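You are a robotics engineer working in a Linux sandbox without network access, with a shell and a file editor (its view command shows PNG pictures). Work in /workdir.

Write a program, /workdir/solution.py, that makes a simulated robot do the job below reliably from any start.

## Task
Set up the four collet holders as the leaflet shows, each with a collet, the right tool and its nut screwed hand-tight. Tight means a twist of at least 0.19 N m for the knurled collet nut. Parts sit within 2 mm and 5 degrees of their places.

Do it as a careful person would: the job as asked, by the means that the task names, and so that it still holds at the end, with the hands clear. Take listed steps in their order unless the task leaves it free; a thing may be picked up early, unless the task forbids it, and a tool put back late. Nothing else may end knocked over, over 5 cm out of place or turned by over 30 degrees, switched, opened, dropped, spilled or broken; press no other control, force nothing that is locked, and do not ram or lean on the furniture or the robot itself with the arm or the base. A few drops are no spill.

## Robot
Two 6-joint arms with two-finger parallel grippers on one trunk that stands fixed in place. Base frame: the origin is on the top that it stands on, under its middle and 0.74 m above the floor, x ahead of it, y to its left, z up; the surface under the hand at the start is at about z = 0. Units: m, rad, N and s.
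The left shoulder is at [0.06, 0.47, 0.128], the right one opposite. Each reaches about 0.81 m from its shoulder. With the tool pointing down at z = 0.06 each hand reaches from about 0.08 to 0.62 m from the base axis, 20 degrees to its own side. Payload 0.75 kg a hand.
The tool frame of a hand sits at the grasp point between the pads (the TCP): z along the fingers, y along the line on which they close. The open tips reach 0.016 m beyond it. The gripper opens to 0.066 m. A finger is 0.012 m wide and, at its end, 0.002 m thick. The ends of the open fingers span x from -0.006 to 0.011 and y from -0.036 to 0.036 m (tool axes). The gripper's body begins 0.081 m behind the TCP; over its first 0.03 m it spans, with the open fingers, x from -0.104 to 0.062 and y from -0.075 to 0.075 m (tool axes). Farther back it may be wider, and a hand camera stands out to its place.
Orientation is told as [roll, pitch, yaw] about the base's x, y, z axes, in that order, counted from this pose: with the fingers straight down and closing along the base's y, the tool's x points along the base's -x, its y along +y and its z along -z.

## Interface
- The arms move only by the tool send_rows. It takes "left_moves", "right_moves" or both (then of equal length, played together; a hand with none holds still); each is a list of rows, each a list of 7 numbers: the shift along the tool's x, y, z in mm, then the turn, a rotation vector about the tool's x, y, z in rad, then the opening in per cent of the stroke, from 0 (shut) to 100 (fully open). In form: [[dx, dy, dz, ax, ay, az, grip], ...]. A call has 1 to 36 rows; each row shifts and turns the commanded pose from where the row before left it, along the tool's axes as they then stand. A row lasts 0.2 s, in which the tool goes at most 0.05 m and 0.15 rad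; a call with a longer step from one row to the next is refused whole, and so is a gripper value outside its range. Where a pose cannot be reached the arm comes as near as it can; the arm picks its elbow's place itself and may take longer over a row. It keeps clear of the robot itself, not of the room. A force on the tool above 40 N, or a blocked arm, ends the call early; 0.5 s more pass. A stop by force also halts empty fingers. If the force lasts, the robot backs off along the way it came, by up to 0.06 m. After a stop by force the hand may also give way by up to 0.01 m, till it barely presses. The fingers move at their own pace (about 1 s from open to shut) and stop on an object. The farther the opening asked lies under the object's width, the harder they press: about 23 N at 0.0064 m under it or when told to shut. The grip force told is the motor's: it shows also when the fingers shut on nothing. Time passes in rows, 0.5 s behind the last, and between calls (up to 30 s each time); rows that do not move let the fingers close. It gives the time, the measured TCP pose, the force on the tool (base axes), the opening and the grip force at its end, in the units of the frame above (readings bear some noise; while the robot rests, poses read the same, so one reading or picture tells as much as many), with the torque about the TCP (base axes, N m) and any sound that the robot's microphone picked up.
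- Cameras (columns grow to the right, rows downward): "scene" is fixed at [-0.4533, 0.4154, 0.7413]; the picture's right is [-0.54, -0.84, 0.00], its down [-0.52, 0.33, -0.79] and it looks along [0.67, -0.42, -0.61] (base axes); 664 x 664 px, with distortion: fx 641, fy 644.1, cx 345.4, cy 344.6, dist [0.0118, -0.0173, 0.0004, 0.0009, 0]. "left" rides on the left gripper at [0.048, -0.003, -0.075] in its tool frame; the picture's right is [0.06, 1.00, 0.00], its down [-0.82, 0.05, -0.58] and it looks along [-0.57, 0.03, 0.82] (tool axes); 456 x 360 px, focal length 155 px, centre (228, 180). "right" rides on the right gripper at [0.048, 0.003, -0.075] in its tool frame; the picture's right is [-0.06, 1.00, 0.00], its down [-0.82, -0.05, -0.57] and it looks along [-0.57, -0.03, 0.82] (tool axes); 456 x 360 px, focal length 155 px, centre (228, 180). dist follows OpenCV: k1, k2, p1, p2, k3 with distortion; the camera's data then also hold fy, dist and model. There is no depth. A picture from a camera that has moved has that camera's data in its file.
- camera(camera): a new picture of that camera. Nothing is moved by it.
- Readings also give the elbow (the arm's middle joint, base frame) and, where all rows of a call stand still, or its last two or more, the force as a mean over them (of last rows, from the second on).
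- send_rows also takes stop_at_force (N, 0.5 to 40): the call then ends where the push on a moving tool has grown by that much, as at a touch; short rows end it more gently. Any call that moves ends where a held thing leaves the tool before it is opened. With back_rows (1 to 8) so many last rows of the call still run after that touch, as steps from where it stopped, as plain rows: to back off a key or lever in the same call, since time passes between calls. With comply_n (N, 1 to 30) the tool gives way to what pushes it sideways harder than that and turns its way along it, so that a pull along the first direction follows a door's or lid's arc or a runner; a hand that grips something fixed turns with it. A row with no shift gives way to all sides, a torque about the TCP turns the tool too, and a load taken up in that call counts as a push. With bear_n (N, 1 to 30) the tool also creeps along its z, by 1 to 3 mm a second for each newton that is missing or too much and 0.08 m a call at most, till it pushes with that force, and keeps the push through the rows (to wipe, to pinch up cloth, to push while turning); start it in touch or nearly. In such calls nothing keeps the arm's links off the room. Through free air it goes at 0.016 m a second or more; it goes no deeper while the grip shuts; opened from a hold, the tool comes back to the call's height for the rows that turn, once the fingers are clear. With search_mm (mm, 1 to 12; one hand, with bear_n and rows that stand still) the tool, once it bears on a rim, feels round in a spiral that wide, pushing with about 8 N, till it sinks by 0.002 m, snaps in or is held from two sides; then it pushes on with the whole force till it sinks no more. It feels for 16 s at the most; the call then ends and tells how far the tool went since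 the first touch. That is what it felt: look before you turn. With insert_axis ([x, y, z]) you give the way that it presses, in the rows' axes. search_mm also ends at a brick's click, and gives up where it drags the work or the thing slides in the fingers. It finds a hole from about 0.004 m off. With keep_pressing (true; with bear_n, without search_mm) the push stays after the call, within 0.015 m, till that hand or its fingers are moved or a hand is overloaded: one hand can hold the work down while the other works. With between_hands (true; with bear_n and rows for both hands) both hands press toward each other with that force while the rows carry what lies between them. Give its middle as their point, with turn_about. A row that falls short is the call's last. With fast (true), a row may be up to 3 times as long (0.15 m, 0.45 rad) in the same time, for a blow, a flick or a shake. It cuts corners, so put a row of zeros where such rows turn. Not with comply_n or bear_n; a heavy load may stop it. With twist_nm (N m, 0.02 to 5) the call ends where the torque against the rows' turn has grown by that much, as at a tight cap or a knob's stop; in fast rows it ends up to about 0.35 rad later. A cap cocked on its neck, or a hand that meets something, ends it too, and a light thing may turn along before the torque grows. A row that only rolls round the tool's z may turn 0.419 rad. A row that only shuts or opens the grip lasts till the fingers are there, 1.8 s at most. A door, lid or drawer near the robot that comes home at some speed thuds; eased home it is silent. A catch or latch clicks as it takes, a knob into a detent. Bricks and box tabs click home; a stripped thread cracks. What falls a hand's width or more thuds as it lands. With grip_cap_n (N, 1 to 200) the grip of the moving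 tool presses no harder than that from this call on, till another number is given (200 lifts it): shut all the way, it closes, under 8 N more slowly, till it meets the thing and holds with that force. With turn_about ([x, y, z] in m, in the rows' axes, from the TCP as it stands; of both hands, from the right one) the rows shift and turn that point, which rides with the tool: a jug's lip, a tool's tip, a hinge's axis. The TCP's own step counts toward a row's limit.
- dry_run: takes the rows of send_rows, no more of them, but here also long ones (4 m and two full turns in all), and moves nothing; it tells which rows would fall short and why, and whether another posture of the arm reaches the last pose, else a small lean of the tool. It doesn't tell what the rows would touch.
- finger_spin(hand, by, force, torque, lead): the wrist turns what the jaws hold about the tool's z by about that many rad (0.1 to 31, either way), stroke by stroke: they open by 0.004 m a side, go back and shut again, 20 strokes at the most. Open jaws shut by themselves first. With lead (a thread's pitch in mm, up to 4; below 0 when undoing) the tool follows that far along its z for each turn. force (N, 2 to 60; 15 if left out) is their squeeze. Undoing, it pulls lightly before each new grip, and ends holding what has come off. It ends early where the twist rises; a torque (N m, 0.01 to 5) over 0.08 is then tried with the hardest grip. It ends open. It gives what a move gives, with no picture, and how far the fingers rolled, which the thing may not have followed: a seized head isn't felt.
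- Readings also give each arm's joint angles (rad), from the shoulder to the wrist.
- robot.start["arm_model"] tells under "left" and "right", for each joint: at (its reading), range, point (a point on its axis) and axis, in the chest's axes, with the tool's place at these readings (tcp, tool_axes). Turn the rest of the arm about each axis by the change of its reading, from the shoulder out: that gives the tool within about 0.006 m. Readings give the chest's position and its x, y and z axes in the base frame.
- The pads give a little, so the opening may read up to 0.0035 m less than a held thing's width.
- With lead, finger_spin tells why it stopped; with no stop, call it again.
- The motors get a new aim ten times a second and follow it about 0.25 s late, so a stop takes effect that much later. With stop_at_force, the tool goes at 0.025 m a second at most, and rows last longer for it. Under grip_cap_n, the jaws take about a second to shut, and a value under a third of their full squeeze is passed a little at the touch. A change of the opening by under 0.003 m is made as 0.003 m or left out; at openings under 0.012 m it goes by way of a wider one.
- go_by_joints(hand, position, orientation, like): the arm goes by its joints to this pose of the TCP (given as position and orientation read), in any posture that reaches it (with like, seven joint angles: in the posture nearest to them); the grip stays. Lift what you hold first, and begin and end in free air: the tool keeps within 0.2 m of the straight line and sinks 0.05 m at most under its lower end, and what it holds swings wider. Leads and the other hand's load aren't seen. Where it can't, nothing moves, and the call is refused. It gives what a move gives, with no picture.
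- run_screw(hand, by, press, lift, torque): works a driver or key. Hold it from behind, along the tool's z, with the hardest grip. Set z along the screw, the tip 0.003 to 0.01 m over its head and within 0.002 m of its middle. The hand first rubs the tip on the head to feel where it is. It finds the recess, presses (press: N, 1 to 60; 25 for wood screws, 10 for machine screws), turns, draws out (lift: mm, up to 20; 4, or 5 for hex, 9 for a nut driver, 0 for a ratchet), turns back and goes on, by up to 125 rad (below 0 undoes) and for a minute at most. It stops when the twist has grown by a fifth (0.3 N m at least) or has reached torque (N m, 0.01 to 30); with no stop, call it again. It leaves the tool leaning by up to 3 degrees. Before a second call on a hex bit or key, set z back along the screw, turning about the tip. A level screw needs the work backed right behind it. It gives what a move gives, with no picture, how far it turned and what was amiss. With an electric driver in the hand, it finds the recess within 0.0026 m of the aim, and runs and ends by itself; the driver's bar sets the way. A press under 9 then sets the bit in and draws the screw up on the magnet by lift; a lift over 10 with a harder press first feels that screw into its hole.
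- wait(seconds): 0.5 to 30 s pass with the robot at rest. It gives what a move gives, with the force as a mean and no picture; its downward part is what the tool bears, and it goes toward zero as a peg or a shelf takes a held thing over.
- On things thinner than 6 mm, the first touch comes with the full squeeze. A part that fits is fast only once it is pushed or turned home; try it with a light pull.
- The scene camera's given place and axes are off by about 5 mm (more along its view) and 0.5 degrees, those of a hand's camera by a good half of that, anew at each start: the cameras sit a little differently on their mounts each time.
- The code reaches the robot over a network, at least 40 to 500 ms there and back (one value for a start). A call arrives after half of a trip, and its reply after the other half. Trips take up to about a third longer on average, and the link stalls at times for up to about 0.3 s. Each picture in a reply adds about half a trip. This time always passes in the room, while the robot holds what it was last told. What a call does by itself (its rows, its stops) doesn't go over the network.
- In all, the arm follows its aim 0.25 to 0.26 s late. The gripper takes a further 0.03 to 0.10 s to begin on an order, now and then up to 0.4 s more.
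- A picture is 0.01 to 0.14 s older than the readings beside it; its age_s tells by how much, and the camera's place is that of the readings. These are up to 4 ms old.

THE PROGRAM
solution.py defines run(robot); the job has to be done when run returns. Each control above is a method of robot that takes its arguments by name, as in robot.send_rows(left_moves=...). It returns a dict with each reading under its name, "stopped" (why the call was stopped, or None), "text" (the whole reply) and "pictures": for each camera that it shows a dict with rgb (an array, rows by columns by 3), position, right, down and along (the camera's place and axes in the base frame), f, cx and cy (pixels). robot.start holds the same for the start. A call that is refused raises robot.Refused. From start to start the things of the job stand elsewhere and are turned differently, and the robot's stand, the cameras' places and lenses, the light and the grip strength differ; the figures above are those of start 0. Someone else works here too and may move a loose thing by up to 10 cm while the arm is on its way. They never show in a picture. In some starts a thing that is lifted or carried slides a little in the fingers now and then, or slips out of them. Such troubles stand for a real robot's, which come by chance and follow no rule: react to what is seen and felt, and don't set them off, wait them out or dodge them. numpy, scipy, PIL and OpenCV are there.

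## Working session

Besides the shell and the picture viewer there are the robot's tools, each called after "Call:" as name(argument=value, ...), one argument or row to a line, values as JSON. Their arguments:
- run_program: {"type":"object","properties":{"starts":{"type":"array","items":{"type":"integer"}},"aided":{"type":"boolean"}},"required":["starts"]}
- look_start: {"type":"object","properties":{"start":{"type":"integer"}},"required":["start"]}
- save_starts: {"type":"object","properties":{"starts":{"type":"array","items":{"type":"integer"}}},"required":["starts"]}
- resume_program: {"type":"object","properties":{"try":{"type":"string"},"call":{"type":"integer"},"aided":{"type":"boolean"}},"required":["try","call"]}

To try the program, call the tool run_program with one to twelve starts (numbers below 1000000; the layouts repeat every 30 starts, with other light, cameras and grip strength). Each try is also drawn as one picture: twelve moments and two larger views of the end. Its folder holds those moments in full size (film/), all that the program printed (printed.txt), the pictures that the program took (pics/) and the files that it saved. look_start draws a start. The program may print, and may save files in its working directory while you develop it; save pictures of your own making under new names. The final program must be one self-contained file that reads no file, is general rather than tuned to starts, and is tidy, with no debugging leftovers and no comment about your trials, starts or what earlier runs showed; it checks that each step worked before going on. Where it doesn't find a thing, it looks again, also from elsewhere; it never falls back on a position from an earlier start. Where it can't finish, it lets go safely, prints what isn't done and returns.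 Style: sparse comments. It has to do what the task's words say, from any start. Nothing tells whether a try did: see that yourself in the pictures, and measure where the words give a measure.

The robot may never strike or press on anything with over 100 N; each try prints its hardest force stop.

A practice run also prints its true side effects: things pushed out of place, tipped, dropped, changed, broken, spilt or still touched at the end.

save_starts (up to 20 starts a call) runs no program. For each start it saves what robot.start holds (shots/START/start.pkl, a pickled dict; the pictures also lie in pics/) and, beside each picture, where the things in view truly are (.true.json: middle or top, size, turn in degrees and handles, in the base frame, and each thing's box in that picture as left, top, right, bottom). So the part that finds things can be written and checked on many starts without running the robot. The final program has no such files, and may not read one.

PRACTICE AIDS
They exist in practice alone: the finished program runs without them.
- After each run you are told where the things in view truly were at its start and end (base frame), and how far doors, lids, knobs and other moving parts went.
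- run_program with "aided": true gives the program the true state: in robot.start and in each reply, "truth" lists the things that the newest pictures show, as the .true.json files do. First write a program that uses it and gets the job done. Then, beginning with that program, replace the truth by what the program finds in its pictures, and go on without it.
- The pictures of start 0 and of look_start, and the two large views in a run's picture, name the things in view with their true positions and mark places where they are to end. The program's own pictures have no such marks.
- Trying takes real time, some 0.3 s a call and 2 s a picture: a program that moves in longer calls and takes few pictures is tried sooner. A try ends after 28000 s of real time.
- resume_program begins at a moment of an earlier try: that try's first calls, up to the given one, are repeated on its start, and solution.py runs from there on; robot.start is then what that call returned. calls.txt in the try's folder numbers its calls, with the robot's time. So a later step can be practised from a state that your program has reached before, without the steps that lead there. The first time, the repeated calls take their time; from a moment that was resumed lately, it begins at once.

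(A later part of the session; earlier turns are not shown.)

```bash
cd /workdir && ls && ls dev && wc -l dev/p*.py
```

```text
dev
dev_v1_backup
dev_v2_backup
pics
runs
shots
solution.py
start0
v
an1.py
an10.py
an11.py
an12.py
an13.py
an14.py
an15.py
an16.py
an17.py
an18.py
an2.py
an3.py
an4.py
an5.py
an6.py
an7.py
an8.py
an9.py
base.py
build.py
cal0.pkl
cl.py
dbg.py
ed.py
edge0.py
fallen.pkl
fallen2.pkl
final_v1.py
held.pkl
kin.py
lay.py
ld.py
lg.sh
mock.py
p1.py
p1_old.txt
p2.py
p2_old.txt
p3.py
p3_old.txt
p4.py
p4_old.txt
p5.py
p6.py
p7.py
plot.py
pv.py
quiet.txt
racks.pkl
sheet.py
t1.py
t10.py
t11.py
t12.py
t13.py
t14.py
t15.py
t16.py
t17.py
t18.py
t19.py
t2.py
t20.py
t21.py
t22.py
t23.py
t24.py
t25.py
t3.py
t30.py
t31.py
t32.py
t33.py
t34.py
t35.py
t36.py
t37.py
t38.py
t39.py
t4.py
t40.py
t41.py
t42.py
t43.py
t44.py
t45.py
t46.py
t47.py
t48.py
t49.py
t5.py
t50.py
t51.py
t6.py
t7.py
t8.py
t9.py
unused.py
x0.py
x1.py
x10.py
x11.py
x2.py
x3.py
x4.py
x5.py
x6.py
x7.py
x9.py
   427 dev/p1.py
   278 dev/p2.py
   349 dev/p3.py
   259 dev/p4.py
   246 dev/p5.py
   139 dev/p6.py
   321 dev/p7.py
    25 dev/plot.py
    11 dev/pv.py
  2055 total
```

```bash
cd /workdir && cat dev/p7*.py
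```

```text
from p6 import *  #DEV


# ---------------------------------------------------------------- the job

FEELING_ROUND = np.array([(0, 0), (-1, 0), (1.5, 0), (0, 2), (0, -2), (-3, 0), (3.5, 0), (0, 0)]) * MM
SNUG, TIGHT = 0.22, 0.36        # twists as read, which holds up to 0.13 N m of the wrist's own friction
SHORT_STROKE, LONG_STROKE = 0.4, 2.0


class Job:
    def __init__(self, robot):
        calibration = Calibration()
        self.bench = Bench(calibration)
        self.arms = [Arm(robot, side, calibration) for side in ("left", "right")]
        self.planner = Planner(self.bench, self.arms)
        self.scout = Scout(self.planner)
        self.tight = []

    def sight(self, arm):
        """Looks at the held part and the rack."""
        picture = arm.look()
        if arm.part:
            arm.check_hold(picture)
            if arm.part.kind in FLUTED:
                arm.check_tilt(picture)
            body = column(arm.part.kind.radius + 1.5 * MM, 0, arm.part.kind.height)
            picture.cover((arm.mount.inverse() @ arm.held).out(body))
            say("hold", self, arm)  #DEV
        arm.sight_rack(picture, self.bench.cylinders())
        return picture

    def approach(self, plan):
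        """Brings the open fingers round the part; False where a close look calls for a new plan."""
        bench, (arm, part, held, take, _, _) = self.bench, plan
        kind, posture, clear = part.kind, part.posture, headway(part, take)

        def grasp(rise=0.0):
            return hand_for(take, held, part.pose).shifted(rise * UP)

        arm.opening = opening_for(kind)
        self.planner.travel(arm, arm.above(take, clear + 0.035), part)
        if posture == LYING:
            arm.settle(grasp(clear), 1.2 * MM)
            low = grasp().out(PAD)[2]
            z = arm.lower(lambda z: grasp(z - low), low + 3 * MM, low - 6 * MM * (kind in TOOLS))
            if kind in TOOLS:
                floor = z + ((FINGER - PAD) @ arm.pose.R[2]).min()
                log("FLOOR %.1f" % (floor * 1000))  #DEV
                if floor > part.frame.p[2] + 6 * MM:
                    raise Trouble(f"the fingers met something beside the {kind.name}")
                part.frame.p[2] = floor
            return True
        for spread, rise, tolerance in ((8 * MM, clear, 2 * MM), (2 * MM, 0, 2 * MM), (1.5 * MM, 0, 0.7 * MM)):
            picture = arm.look()
            there = bench.locate(picture, part, spread)
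            say("located %d" % there if rise else "located" if spread < 2 * MM else "near", self, part)  #DEV
            if not there:
                bench.parts.remove(part)
                bench.mistaken.append(part)
            if rise or not there:
                bench.note_parts([picture])
            if not there and bench.missing(kind) > 0:
                raise Trouble(f"the {kind.name} is not where it was")
            if not there or part.posture != posture or hand_gap(grasp(), arm.opening, bench.points(part)) < 2 * MM:
                return False
            arm.settle(grasp(rise), tolerance)
        return True

    def pick(self, plan):
        """Grips and lifts the planned part; False where a new plan is needed."""
        arm, part, kind = plan.arm, plan.part, plan.part.kind
        if not self.approach(plan):
            return False
        if not arm.shuts_on(kind):
            if part.in_block:
                self.bench.mistaken.append(part)
            raise Trouble(f"the {kind.name} was missed")
        if kind is COLLET and part.posture == UPRIGHT and plan.stop is None and arm.width < 0.0224:
            part.posture = INVERTED
            arm.release(opening_for(kind), 0.04)
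            return False
        picture = arm.look()
        if part.posture != LYING:
            self.bench.locate(picture, part, 1.5 * MM)
        self.bench.parts.remove(part)
        self.bench.lifted.append(part)
        arm.take(part, plan.held, picture)
        say("gripped", self, arm)  #DEV
        arm.follow([arm.pose.shifted(z * UP) for z in (0.005, 0.012, 0.02, 0.03, 0.045)])
        arm.check_hold(arm.look())
        say("lifted", self, arm)  #DEV
        return True

    def insert(self, arm, hand, index, mouth, end):
        """Lowers the held part into a holder, trying round about where it stands on the mouth."""
        rim, aside, rise = self.bench.rim(index), np.zeros(3), 0.045 if arm.part.kind in FLUTED else 0.03

        def over(z):
            return hand_for(hand, arm.held, Pose(level(self.bench.holder(index), z) + aside, np.eye(3)))

        self.planner.travel(arm, arm.above(over(rim), rise))
        for x, y in FEELING_ROUND:
            self.sight(arm)
            aside = x * cross(UP, hand.R[:, 1]) + y * level(hand.R[:, 1])
            arm.settle(over(rim + 0.007), 1.5 * MM)
            self.sight(arm)
            arm.settle(over(rim + 0.006))
            say("over", self, arm)  #DEV
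            z = arm.lower(over, mouth, end)
            if z < (mouth + end) / 2 + MM:
                if norm(arm.miss(over(z))[:2]) > 5.5 * MM:
                    raise Trouble(f"the {arm.part.kind.name} slid off the holder")
                kind = arm.part.kind; aside = np.zeros(3); e = arm.miss(over(z)); ax = np.array([cross(UP, hand.R[:, 1]), level(hand.R[:, 1])])  #DEV
                log("ERR", kind.name, arm.side, "lean %.0f" % (np.arccos(-hand.R[2, 2]) / DEG), ax @ e[:3] * 1000, "tilt", ax @ e[3:] / DEG, "z %.1f" % (z * 1000))  #DEV
                return
            log("BLOCKED at", z)  #DEV
            arm.move(arm.pose.shifted((rim + 0.007 - z) * UP), 0.005)
            arm.move(arm.above(over(rim), rise))
        raise Trouble(f"the {arm.part.kind.name} does not go in")

    def seat(self, plan, index):
        """Puts the held part into a holder, lets go and makes sure that it is there."""
        bench, arm, kind = self.bench, plan.arm, plan.part.kind
        mouth, end = (NOSE_Z + 0.003, kind.seat + 0.005) if kind is NUT else (bench.rim(index), kind.seat + 0.002)
        self.insert(arm, plan.put, index, mouth, end)
        if kind is COLLET:
            arm.release(opening_for(kind), 0.02)
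            seated = bench.shows_collet(self.sight(arm), index)
        else:
            arm.release(opening_for(kind))
            seated = self.feels(arm, kind, hand_for(plan.put, plan.held, bench.seat(index, kind, end - kind.seat)))
        if not seated:
            raise Trouble(f"the {kind.name} does not sit in T{index + 1}")
        bench.loads[index].append(kind)
        say("SEATED", self, Part(kind, bench.seat(index, kind)))  #DEV

    def feels(self, arm, kind, hand):
        """Whether the fingers find a kind of part at a pose."""
        arm.settle(hand, 1.5 * MM)
        there = arm.shuts_on(kind)
        log("FEELS", kind.name, arm.width)  #DEV
        arm.release(opening_for(kind), 0.02)
        return there

    def set_down(self, arm, hand, pose):
        """Lowers the held part onto the surface under a pose and lets go."""
        def over(z):
            return hand_for(hand, arm.held, Pose(level(pose.p, z), pose.R))

        self.planner.travel(arm, arm.above(over(pose.p[2]), 0.06))
        arm.settle(over(pose.p[2] + 0.015), 2 * MM)
        arm.lower(over, pose.p[2] + 2 * MM, pose.p[2] - 5 * MM)
        arm.release(opening_for(arm.part.kind), 0.05)

    def relay(self, plan):
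        kind, pose = plan.part.kind, plan.put @ plan.held
        self.set_down(plan.arm, plan.put, pose)
        lying = self.scout.examine(kind, level(pose.out(kind.height / 2 * UP)))
        if lying:
            lying.laid_out = True
            known = plan.part.laid_out or plan.part.posture != LYING
            if known and plan.stop == LYING and lying.frame.R[:, 0] @ pose.R[:, 2] < -0.7:
                lying.frame = lying.frame @ standing(0, 0, np.pi)

    def shove(self, plan):
        arm, part, stroke, low = plan.arm, plan.part, plan.put.p - plan.take.p, plan.take.out(PAD)[2]
        arm.opening = 0
        self.planner.travel(arm, arm.above(plan.take, 0.07))
        try:
            arm.settle(plan.take.shifted(0.04 * UP), 1.2 * MM)
            arm.lower(lambda z: plan.take.shifted((z - low) * UP), low + 3 * MM, low)
            arm.move(arm.pose.shifted(stroke), 0.003)
        finally:
            arm.rise(0.07)
        self.bench.parts.remove(part)
        self.scout.examine(part.kind, part.frame.p + stroke)

    def let_go(self, plan):
        """Frees the hand after a trouble; a part that it still holds is laid down where there is room."""
        arm, part = plan.arm, plan.part
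        if arm.holds():
            tilts = np.radians([90, 70, 55]) if part.kind in TOOLS else [tilt_of(part.kind, part.posture)]
            with suppress(Trouble):
                arm.rise(0.04)
                hand = next((hand for tilt in tilts
                             for hand in self.planner.rest_hands(arm, part, arm.held, tilt, MARGINS[-1], arm)), None)
                if hand:
                    self.set_down(arm, hand, hand @ arm.held)
        if arm.holds():
            here = arm.pose
            with suppress(Trouble):
                arm.lower(lambda z: here.shifted((z - here.out(arm.point)[2]) * UP), 0, 0)
        arm.release(opening_for(part.kind), 0.05)

    def reach_holder(self, index, kind, opening):
        """Brings the nearer hand upright over a holder; gives the arm and its pose there by the part's height."""
        bench, held = self.bench, hold_on(kind, 0)
        arm = self.planner.nearest_arms(bench.holder(index))[0]

        def around(rise, yaw=None):
            yaw = bearing(-arm.pose.R[:, 0]) if yaw is None else yaw
            return bench.seat(index, kind, rise) @ standing(0, 0, yaw) @ held.inverse()

        arm.opening = opening
        if norm(arm.pose.p - around(0).p) > 0.04 or arm.pose.R[2, 2] > -0.99:
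            self.planner.travel(arm, arm.above(around(0, 0), kind.height - kind.hold + 0.02))
            self.sight(arm)
        return arm, around

    def fell_in(self, kind, index):
        """Whether a part that left the fingers has landed in its holder."""
        arm, around = self.reach_holder(index, kind, opening_for(kind))
        felt = self.feels(arm, kind, around(0.004))
        return felt and (kind is not COLLET or self.bench.shows_collet(self.sight(arm), index))

    def mount(self, kind, index):
        """Gets a part of a kind into a holder; after a trouble it looks round again and starts afresh."""
        bench, troubles = self.bench, 0
        for _ in range(12):
            plan = None
            try:
                plan = self.planner.plan(kind, index)
                if plan.held is None:
                    self.shove(plan)
                elif self.pick(plan):
                    if plan.stop is None:
                        return self.seat(plan, index)
                    self.relay(plan)
            except Trouble as trouble:
                print(f"T{index + 1}: {trouble}")
                log("TROUBLE", kind.name, index, trouble)  #DEV
                troubles += 1 if plan else 2
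                if plan:
                    loose = plan.part in bench.lifted and not plan.arm.holds()
                    self.let_go(plan)
                    if loose and plan.stop is None and self.fell_in(kind, index):
                        log("FELL IN")  #DEV
                        return bench.loads[index].append(kind)
                if troubles > 5:
                    break
                self.scout.survey()
        raise Trouble(f"no {kind.name} could be put in")

    def tighten(self, index, longest):
        """Screws a nut down stroke by stroke, then twists it with fresh grips till it is surely tight."""
        opening, turned, peaks, snug = 2 * NUT.radius + 0.01, 0.0, [], False
        arm, around = self.reach_holder(index, NUT, opening)
        arm.settle(around(0.0045), 1.5 * MM)
        try:
            while turned < 40 and len(peaks) < 4 and max(peaks, default=0) < TIGHT:
                if not snug or arm.wrist > 2:
                    arm.roll(-2.8 - arm.wrist)
                arm.settle(around(max(0, 0.0045 - turned * 0.24 * MM)), 1.2 * MM)
                if not arm.shuts_on(NUT):
                    raise Trouble("the nut is not between the fingers")
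                if snug:
                    peaks.append(arm.strain(TIGHT))
                    snug = peaks[-1] > SNUG
                    log("PEAK", peaks[-1])  #DEV
                while arm.wrist < 2.5 and not snug:
                    angle = min(np.clip(17.5 - turned, SHORT_STROKE, longest), 2.85 - arm.wrist)
                    arm.roll(angle, 0.3 * MM * angle)
                    turned, snug = turned + angle, arm.twist > SNUG
                log("STROKE turned %.1f" % turned, "twist", arm.twist, "snug", snug)  #DEV
                arm.grip(opening)
        finally:
            arm.release(opening, 0.025)
        log("TIGHT turned %.1f" % turned, "peaks", peaks)  #DEV
        height = self.bench.seated_height(self.sight(arm), index, NUT)
        say("tight", self, Part(NUT, self.bench.seat(index, NUT)))  #DEV
        if max(peaks, default=0) < TIGHT - 0.05:
            raise Trouble("the nut does not get tight")
        if height is not None and height > 2.5 * MM:
            raise Trouble("the nut is tight but stands too high")
        self.tight.append(index)

    def screw_on(self, index):
        self.mount(NUT, index)
        try:
            self.tighten(index, LONG_STROKE)
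        except Trouble as trouble:
            print(f"T{index + 1}: {trouble}")
            log("TROUBLE tighten", index, trouble)  #DEV
            self.tighten(index, SHORT_STROKE)

    def work(self):
        """Goes through each stage twice, so that a step that failed is tried again once the others are done."""
        self.scout.survey(first=True)
        steps = 2 * [(0, index, partial(self.mount, COLLET)) for index in (3, 2, 1, 0)]
        steps += 2 * [(1, index, partial(self.mount, TOOLS[index])) for index in (3, 2, 0, 1)]
        steps += 2 * [(2, index, self.screw_on) for index in range(4)]
        for stage, index, step in steps:
            if len(self.bench.loads[index]) == stage:
                try:
                    step(index)
                except Trouble as trouble:
                    print(f"T{index + 1}: {trouble}")
                    log("GAVE UP", index, trouble)  #DEV

    def finish(self):
        for arm in self.arms:
            with suppress(Trouble):
                self.planner.park(arm)
        for index, load in enumerate(self.bench.loads):
            left = [kind.name for kind in (COLLET, TOOLS[index], NUT) if kind not in load]
            if left:
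                print(f"Not done: T{index + 1} lacks its {', '.join(left)}.")
            elif index not in self.tight:
                print(f"Not done: the nut of T{index + 1} is not known to be tight.")
        if len(self.tight) == 4:
            print("All four holders are set up.")


def run(robot):
    job = Job(robot)
    try:
        job.work()
    except Trouble as trouble:
        print(f"Stopped: {trouble}")
    job.finish()
```

```bash
cd /workdir && cat dev/p3.py
```

```text
from p2 import *  #DEV


# ---------------------------------------------------------------- arms

STROKE, TIP = 0.066, 0.016
PAD = np.array([2.5, 0, 9]) * MM                    # where parts are held, in the hand's frame
PLAY = np.array([2.5, 11, 4.5, 2, 2, 2]) * 0.001    # half of each joint's dead band
STICKY = np.array([0.1, 0.08, 0.01, 0.002, 0.002, 0.002])    # how much each joint is spared in small moves
REACH, WRIST = 0.592, 0.200


class Trouble(Exception):
    """A step did not work."""


def straight(a, b, gap=0.036):
    step = a.step_to(b)
    count = int(max(norm(step[:3]) / gap, norm(step[3:]) / 0.125)) + 1
    return [a.moved(step * (k + 1) / count) for k in range(count)]


class Arm:
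    """Moves one hand to true poses, allowing for the arm's errors and the play in its joints."""

    def __init__(self, robot, side, calibration):
        self.robot, self.side, self.calibration = robot, side, calibration
        self.sign = 1 if side == "left" else -1
        self.chain = Chain(robot.start, side)
        self.shoulder = self.chain.points[1]
        self.limits = self.chain.range + [0.03, -0.03]
        self.limits[4, 0] = 0.25                    # a straight wrist cannot follow
        self.screwing = np.sign(self.chain.axes[5] @ self.chain.tool.R[:, 2]) * np.eye(6)[5]
        self.note(robot.start)
        self.aim, self.slack, self.opening = self.q, np.zeros(6), self.width
        self.given_mount = self.chain.forward(self.q)[0].inverse() @ given_pose(robot.start["pictures"][side])
        self.mount, self.mount_fits = self.given_mount, []
        self.part = self.gripped = self.tip = None
        self.slide = 0.0

    def note(self, reply):
        self.q = np.array(reply[self.side + "_joint angles"])[JOINTS]
        self.width = reply[self.side + "_gripper_width"]
        self.lift = reply[self.side + "_ft_force"][2]
        self.twist = reply[self.side + "_wrist_torque"][2]

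    @property
    def pose(self):
        return self.chain.forward(self.q, self.calibration.error(self.side))[0]

    @property
    def wrist(self):
        """The last joint's angle, which grows as the hand screws in."""
        return self.q @ self.screwing

    @property
    def held(self):
        """The held part's pose in the hand."""
        return self.gripped @ standing(0, 0, z=-self.slide)

    @property
    def point(self):
        """The held part's foot, or else the pads, in the hand's frame."""
        return self.held.p if self.part else PAD

    def holds(self):
        return self.part is not None and self.width > 0.005

    def polar(self, hand):
        """A pose as bearing and distance from the shoulder, height, and yaw from that bearing, roll and pitch."""
        out = hand.p - self.shoulder
        yaw, roll, pitch = Rotation.from_matrix(hand.R @ attitude(0)).as_euler("ZXY")
        return np.array([bearing(out), norm(out[:2]), hand.p[2], wrap(yaw - bearing(out)), roll, pitch])

    def from_polar(self, angle, distance, z, yaw, roll, pitch):
        R = turn([0, 0, angle + yaw]) @ turn([roll, 0, 0]) @ attitude(0, -pitch)
        return Pose(level(self.shoulder, z) + distance * heading(angle), R)

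    def headroom(self, hand):
        """How far the hand could rise from a pose before the arm is stretched out."""
        wrist = hand.p - WRIST * hand.R[:, 2] - self.shoulder
        spare = REACH ** 2 - wrist[0] ** 2 - wrist[1] ** 2
        return np.sqrt(spare) - wrist[2] if spare > 0 else -1.0

    def above(self, hand, height):
        return hand.shifted(min(height, self.headroom(hand)) * UP)

    def joints_along(self, poses):
        path, q = [], self.q
        for pose in poses:
            q = self.chain.inverse(pose, q, self.calibration.error(self.side))
            if q is None or (q < self.limits[:, 0]).any() or (q > self.limits[:, 1]).any():
                return None
            path.append(q)
        return path

    def commands(self, path):
        """Joint commands for a path, each with the side of the dead band that it leans on."""
        sag, slack, commands = self.aim - self.q - self.slack, self.slack, []
        for before, q in zip([self.q] + path, path):
            slack = np.clip(slack + 6 * (q - before), -PLAY, PLAY)
            commands.append((q + sag + slack, slack))
        return commands

    def rows(self, aims):
        hands = [self.chain.forward(aim)[0] for aim in [self.aim] + aims]
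        steps = [a.inverse() @ b for a, b in zip(hands, hands[1:])]
        grip = min(100.0, 100 * self.opening / STROKE)
        return [[*(step.p / MM).tolist(), *turn_of(step.R).tolist(), grip] for step in steps]

    def can_follow(self, poses):
        path = self.joints_along(poses)
        if path is None:
            return False
        aims = [aim for aim, _ in self.commands(path)][::-(len(path) // 30 + 1)][::-1]
        try:
            return "every row is in reach" in self.robot.dry_run(**{self.side + "_moves": self.rows(aims)})
        except self.robot.Refused:
            return False

    def can_reach(self, goal, rise):
        """Whether the hand can come down to a pose from that far above it, whatever lies between."""
        a, b = self.polar(self.pose), self.polar(goal.shifted(rise * UP))
        poses = [self.from_polar(*(a + (b - a) * share)) for share in np.linspace(0.1, 1, 10)]
        poses = [self.above(pose, np.clip(0.2 - pose.p[2], 0, 0.15)) for pose in poses]
        return self.can_follow(poses + straight(poses[-1], goal, 0.05))

    def send(self, rows, aim, slack):
        try:
            reply = self.robot.send_rows(**{self.side + "_moves": rows})
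        except self.robot.Refused as refusal:
            raise Trouble(f"a move was refused: {refusal}") from refusal
        MOVES.append((self.side, self.aim, self.q, [aim], np.array(reply[self.side + "_joint angles"])[JOINTS], CTX["robot"].n, reply[self.side + "_ft_force"], self.opening))  #DEV
        self.note(reply)
        self.aim, self.slack = aim, slack
        lag = self.chain.forward(self.q)[0].step_to(self.chain.forward(aim)[0])
        if reply["stopped"] or norm(lag[:3]) > 0.04 or norm(lag[3:]) > 0.15:
            self.aim, self.slack = self.q, np.zeros(6)
            raise Trouble(reply["stopped"] or "the arm fell short")
        if self.part and not self.holds():
            raise Trouble(f"the {self.part.kind.name} slipped out")

    def play(self, commands):
        steps, last = [], self.aim
        for aim, slack in commands:
            step = self.chain.forward(last)[0].step_to(self.chain.forward(aim)[0])
            count = int(max(norm(step[:3]) / 0.048, norm(step[3:]) / 0.145)) + 1
            steps += [(last + (aim - last) * (k + 1) / count, slack) for k in range(count)]
            last = aim
        for first in range(0, len(steps), 36):
            some = steps[first:first + 36]
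            self.send(self.rows([aim for aim, _ in some]), *some[-1])

    def follow(self, poses):
        path = self.joints_along(poses)
        if path is None:
            raise Trouble("a pose is out of reach")
        self.play(self.commands(path))

    def move(self, goal, gap=0.02):
        self.follow(straight(self.pose, goal, gap))

    def rise(self, height, gap=0.02):
        self.move(self.pose.shifted(min(height, self.headroom(self.pose) + 0.01) * UP), gap)

    def miss(self, goal):
        hand = self.pose
        return np.r_[goal.out(self.point) - hand.out(self.point), turn_of(goal.R @ hand.R.T)]

    def nudge(self, goal):
        """A small move, made mostly by the elbow and wrist, as the shoulder sticks and jumps."""
        hand, slopes, _ = self.chain.forward(self.q, self.calibration.error(self.side))
        J, weight = slopes[:, :6], np.array([1, 1, 0.5, 0.05, 0.05, 0.05])
        J[:3] += cross(J[3:].T, hand.R @ self.point).T
        step = np.linalg.lstsq(np.vstack([J * weight[:, None], np.diag(STICKY)]),
                               np.r_[self.miss(goal) * weight, np.zeros(6)], rcond=None)[0]
        self.play(self.commands([self.q + step]))

    def settle(self, goal, within=0.7 * MM):
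        """Corrects the hand till it is near enough or the arm no longer follows."""
        idle = 0
        for _ in range(6):
            miss, before = self.miss(goal), self.q
            if norm(miss[:3]) > 5 * MM or norm(miss[3:]) > 1.5 * DEG:
                self.move(goal, 0.012)
            elif norm(miss[:3] * [1, 1, 0.4]) > within and idle < 2:
                self.nudge(goal)
            else:
                break
            idle = idle + 1 if abs(self.q - before).max() < 0.002 else 0

    def lower(self, over, mouth, end):
        """Lowers the point along over(height), gently near the mouth, to the end or a touch; gives its height."""
        z, push = self.pose.out(self.point)[2], 0.0
        while z > end + 1.5 * MM:
            step = min(z - end, 0.003 if abs(z - mouth - MM) < 0.007 else np.clip(z - mouth - 0.005, 0.008, 0.012))
            goal = over(z - step) if z > mouth + MM else self.pose.shifted(-step * UP)
            if step < 0.004:
                self.nudge(goal)
            else:
                self.move(goal, 0.02 if z > mouth else 0.004)
            before, z = z, self.pose.out(self.point)[2]
            push = max(0.0, push + step - (before - z))
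            log("   lower z %.1f push %.1f" % (z * 1000, push * 1000), "off", -self.miss(over(z))[:2] * 1000, "tilt", self.miss(over(z))[3:5] / DEG)  #DEV
            if self.lift > 15 or push > (0.004 if self.lift > 7.5 else 0.010 if before - z < 0.4 * step else 0.018):
                self.move(self.pose.shifted(0.5 * push * UP))
                break
        return z

    def roll(self, angle, sink=0.0):
        """Turns the wrist alone; screwing in is positive."""
        count = int(abs(angle) / 0.41) + 1
        hand = self.chain.forward(self.aim)[0] @ Pose(sink * UP, turn(angle * UP))
        aim = self.chain.inverse(hand, self.aim + angle * self.screwing)
        row = [0, 0, sink / MM / count, 0, 0, angle / count, 100 * self.opening / STROKE]
        self.send([[float(value) for value in row]] * count, self.aim if aim is None else aim, self.slack)

    def grip(self, opening):
        self.opening = opening
        self.play([(self.aim, self.slack)])
        if opening:                                 # the wrist gives up its twist as the fingers open
            self.aim, self.slack = np.r_[self.aim[:5], self.q[5]], np.r_[self.slack[:5], 0]

    def shuts_on(self, kind):
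        """Shuts the fingers and tells whether they meet something as thick as a kind of part."""
        self.grip(0)
        return abs(self.width - 2 * kind.radius + MM) < 4.5 * MM

    def strain(self, enough):
        """Twists what is gripped in small steps; gives the highest twist."""
        peak = 0.0
        for _ in range(7):
            self.roll(0.035)
            peak = max(peak, self.twist)
            if peak >= enough:
                break
        return peak

    def take(self, part, planned, picture):
        """Notes how a part sits in the fingers that have just shut on it, which centre it between them."""
        seen = self.pose.inverse() @ part.pose
        at = planned.into(PAD)[2]
        R = turn(cross(planned.R[:, 2], unit(seen.R[:, 2] * [1, 0, 1]))) @ planned.R
        self.part, self.gripped, self.slide = part, Pose(seen.out(at * UP) * [1, 0, 1] - at * R[:, 2], R), 0.0
        log("held", (self.gripped.p - planned.p) * 1000, "y %.1f" % (seen.out(at * UP)[1] * 1000), "w", self.width)  #DEV
        if part.kind in TOOLS:
            self.tip = tip_patches(picture, part.kind, self.mount.inverse() @ self.gripped, np.zeros(1))[0]

    def release(self, opening, rise=0.0):
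        self.part = None
        self.grip(opening)
        if rise:
            self.rise(rise)

    def check_hold(self, picture):
        """Measures how far a tool or an upright nut has slid down in the fingers."""
        kind, seen, slide = self.part.kind, self.mount.inverse() @ self.gripped, self.slide
        if kind in TOOLS:
            score = likeness(self.tip, tip_patches(picture, kind, seen, SLIDES))
            slide = SLIDES[(score + 0.08 * (abs(SLIDES - slide) < 2 * MM)).argmax()]
            log("HOLD", kind.name, "%.1f" % (slide * 1000), "score %.2f" % score.max())  #DEV
        elif kind is NUT and self.part.posture == UPRIGHT:
            def model(x):
                frame = seen @ standing(0, 0, z=-self.slide - x[0])
                return part_outline(NUT, UPRIGHT, frame.inverse().p), frame

            fit = Fit(picture, model, [6 * MM])
            slide += fit.x[0] * (fit.score > 0.45)
            log("HOLD nut %.1f" % (1000 * (self.slide + fit.x[0])), "score %.2f" % fit.score)  #DEV
        if abs(slide - self.slide) > 2 * MM:
            log("SLID", kind.name, "%.1f" % (slide * 1000))  #DEV
            self.slide = slide

    def check_tilt(self, picture):
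        """Measures how a tool has tilted in the fingers; only sideways where its foot shows against the dark bore."""
        kind, held, across = self.part.kind, self.held, np.eye(3)[1]
        foot = self.pose.out(held.p)
        sight = picture.pose.p - foot
        clear = (foot[2] - COLLET.seat - COLLET.height) * norm(sight[:2]) / sight[2] > 0.011

        def tilt(forward, sideways):
            return np.r_[0, 0, 0, forward * across + sideways * cross(across, held.R[:, 2])]

        def model(x):
            frame = self.mount.inverse() @ held.moved(tilt(*x[:2]), PAD) @ standing(0, 0, z=x[2])
            return shank_outline(kind.radius + x[3], frame.inverse().p), frame

        seen = self.mount.inverse() @ held
        wall = kind.radius * unit(level(seen.inverse().p)) + np.outer(np.linspace(0.012, 0.03, 9), UP)
        view = picture.unlike(seen.out(wall))
        view.cover(seen.out(column(0.008, 0.05, kind.height)))
        fit = Fit(view, model, [2.3 * DEG, 2.3 * DEG, 0.7 * MM, 0.3 * MM])
        log("TILT", kind.name, "clear %d" % clear, fit.x / [DEG, DEG, MM, MM], "score %.2f seen %d" % (fit.score, fit.seen))  #DEV
        picture.__dict__.setdefault("outs", []).append(model(fit.x)); self.last_fit = fit  #DEV
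        if fit.score > 0.7 and fit.seen > 15:
            self.gripped = self.gripped.moved(tilt(fit.x[0] * clear, fit.x[1]), PAD)

    def look(self):
        picture = Picture(self.robot.camera(camera=self.side)["pictures"][self.side], self.width)
        if self.width > 0.06 and len(self.mount_fits) < 5:
            fit = Fit(picture, lambda x: (finger_outline(self.width), self.given_mount.moved(x).inverse()),
                      [2 * MM] * 3 + [0.25 * DEG] * 3, noise=0.5)
            if fit.score > 0.6:
                self.mount_fits.append(fit.x)
                self.mount = self.given_mount.moved(np.median(self.mount_fits, 0))
        picture.mask_fingers(self.mount)
        picture.arm, picture.q = self, self.q
        self.calibration.wander(self.side, self.pose)
        self.place(picture)
        keep(self, picture)  #DEV
        return picture

    def place(self, picture):
        """Gives a picture its pose by the present calibration; returns how that shifts the rack in it."""
        hand, slopes, _ = self.chain.forward(picture.q, self.calibration.error(self.side))
        picture.pose = hand @ self.mount
        return self.calibration.sight(self.side, hand, slopes)

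    def sight_rack(self, picture, loads, tries=3):
        """Improves the calibration from the rack in a picture; tells whether it was seen well."""
        H = self.place(picture)
        rack, camera, prior = self.calibration.rack(), picture.pose.inverse(), H @ self.calibration.P @ H.T

        def model(x):
            frame = camera @ rack.moved(x)
            return rack_outline(frame.inverse().p, loads), frame

        fit = Fit(picture, model, prior, tries)
        trace("rack", picture, fit)  #DEV
        if fit.score < 0.4 or fit.seen < 50:
            return False
        spread = np.linalg.inv(fit.information + np.eye(6))
        self.calibration.update(H, fit.x + spread @ np.linalg.solve(prior, fit.x), 4 * spread)
        self.place(picture)
        return True

    def find_rack(self, picture, loads):
        state, guess = self.calibration, guess_rack(picture)
        kept, yaw = (state.x.copy(), state.P.copy()), bearing(guess.R[:, 0])
        if state.P[0, 0] > 0.05 ** 2:
            state.x[:3] = guess.p[0], guess.p[1], yaw
        across = np.zeros((3, 6))
        across[:2, :3], across[2, 5] = np.linalg.svd([guess.p - picture.pose.p])[2][1:], 1
        state.update(across @ self.place(picture), across @ state.rack().step_to(guess),
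                     np.diag([0.008, 0.008, 2.5 * DEG]) ** 2)
        if self.sight_rack(picture, loads, tries=8):
            return True
        state.x, state.P = kept
        return False
```

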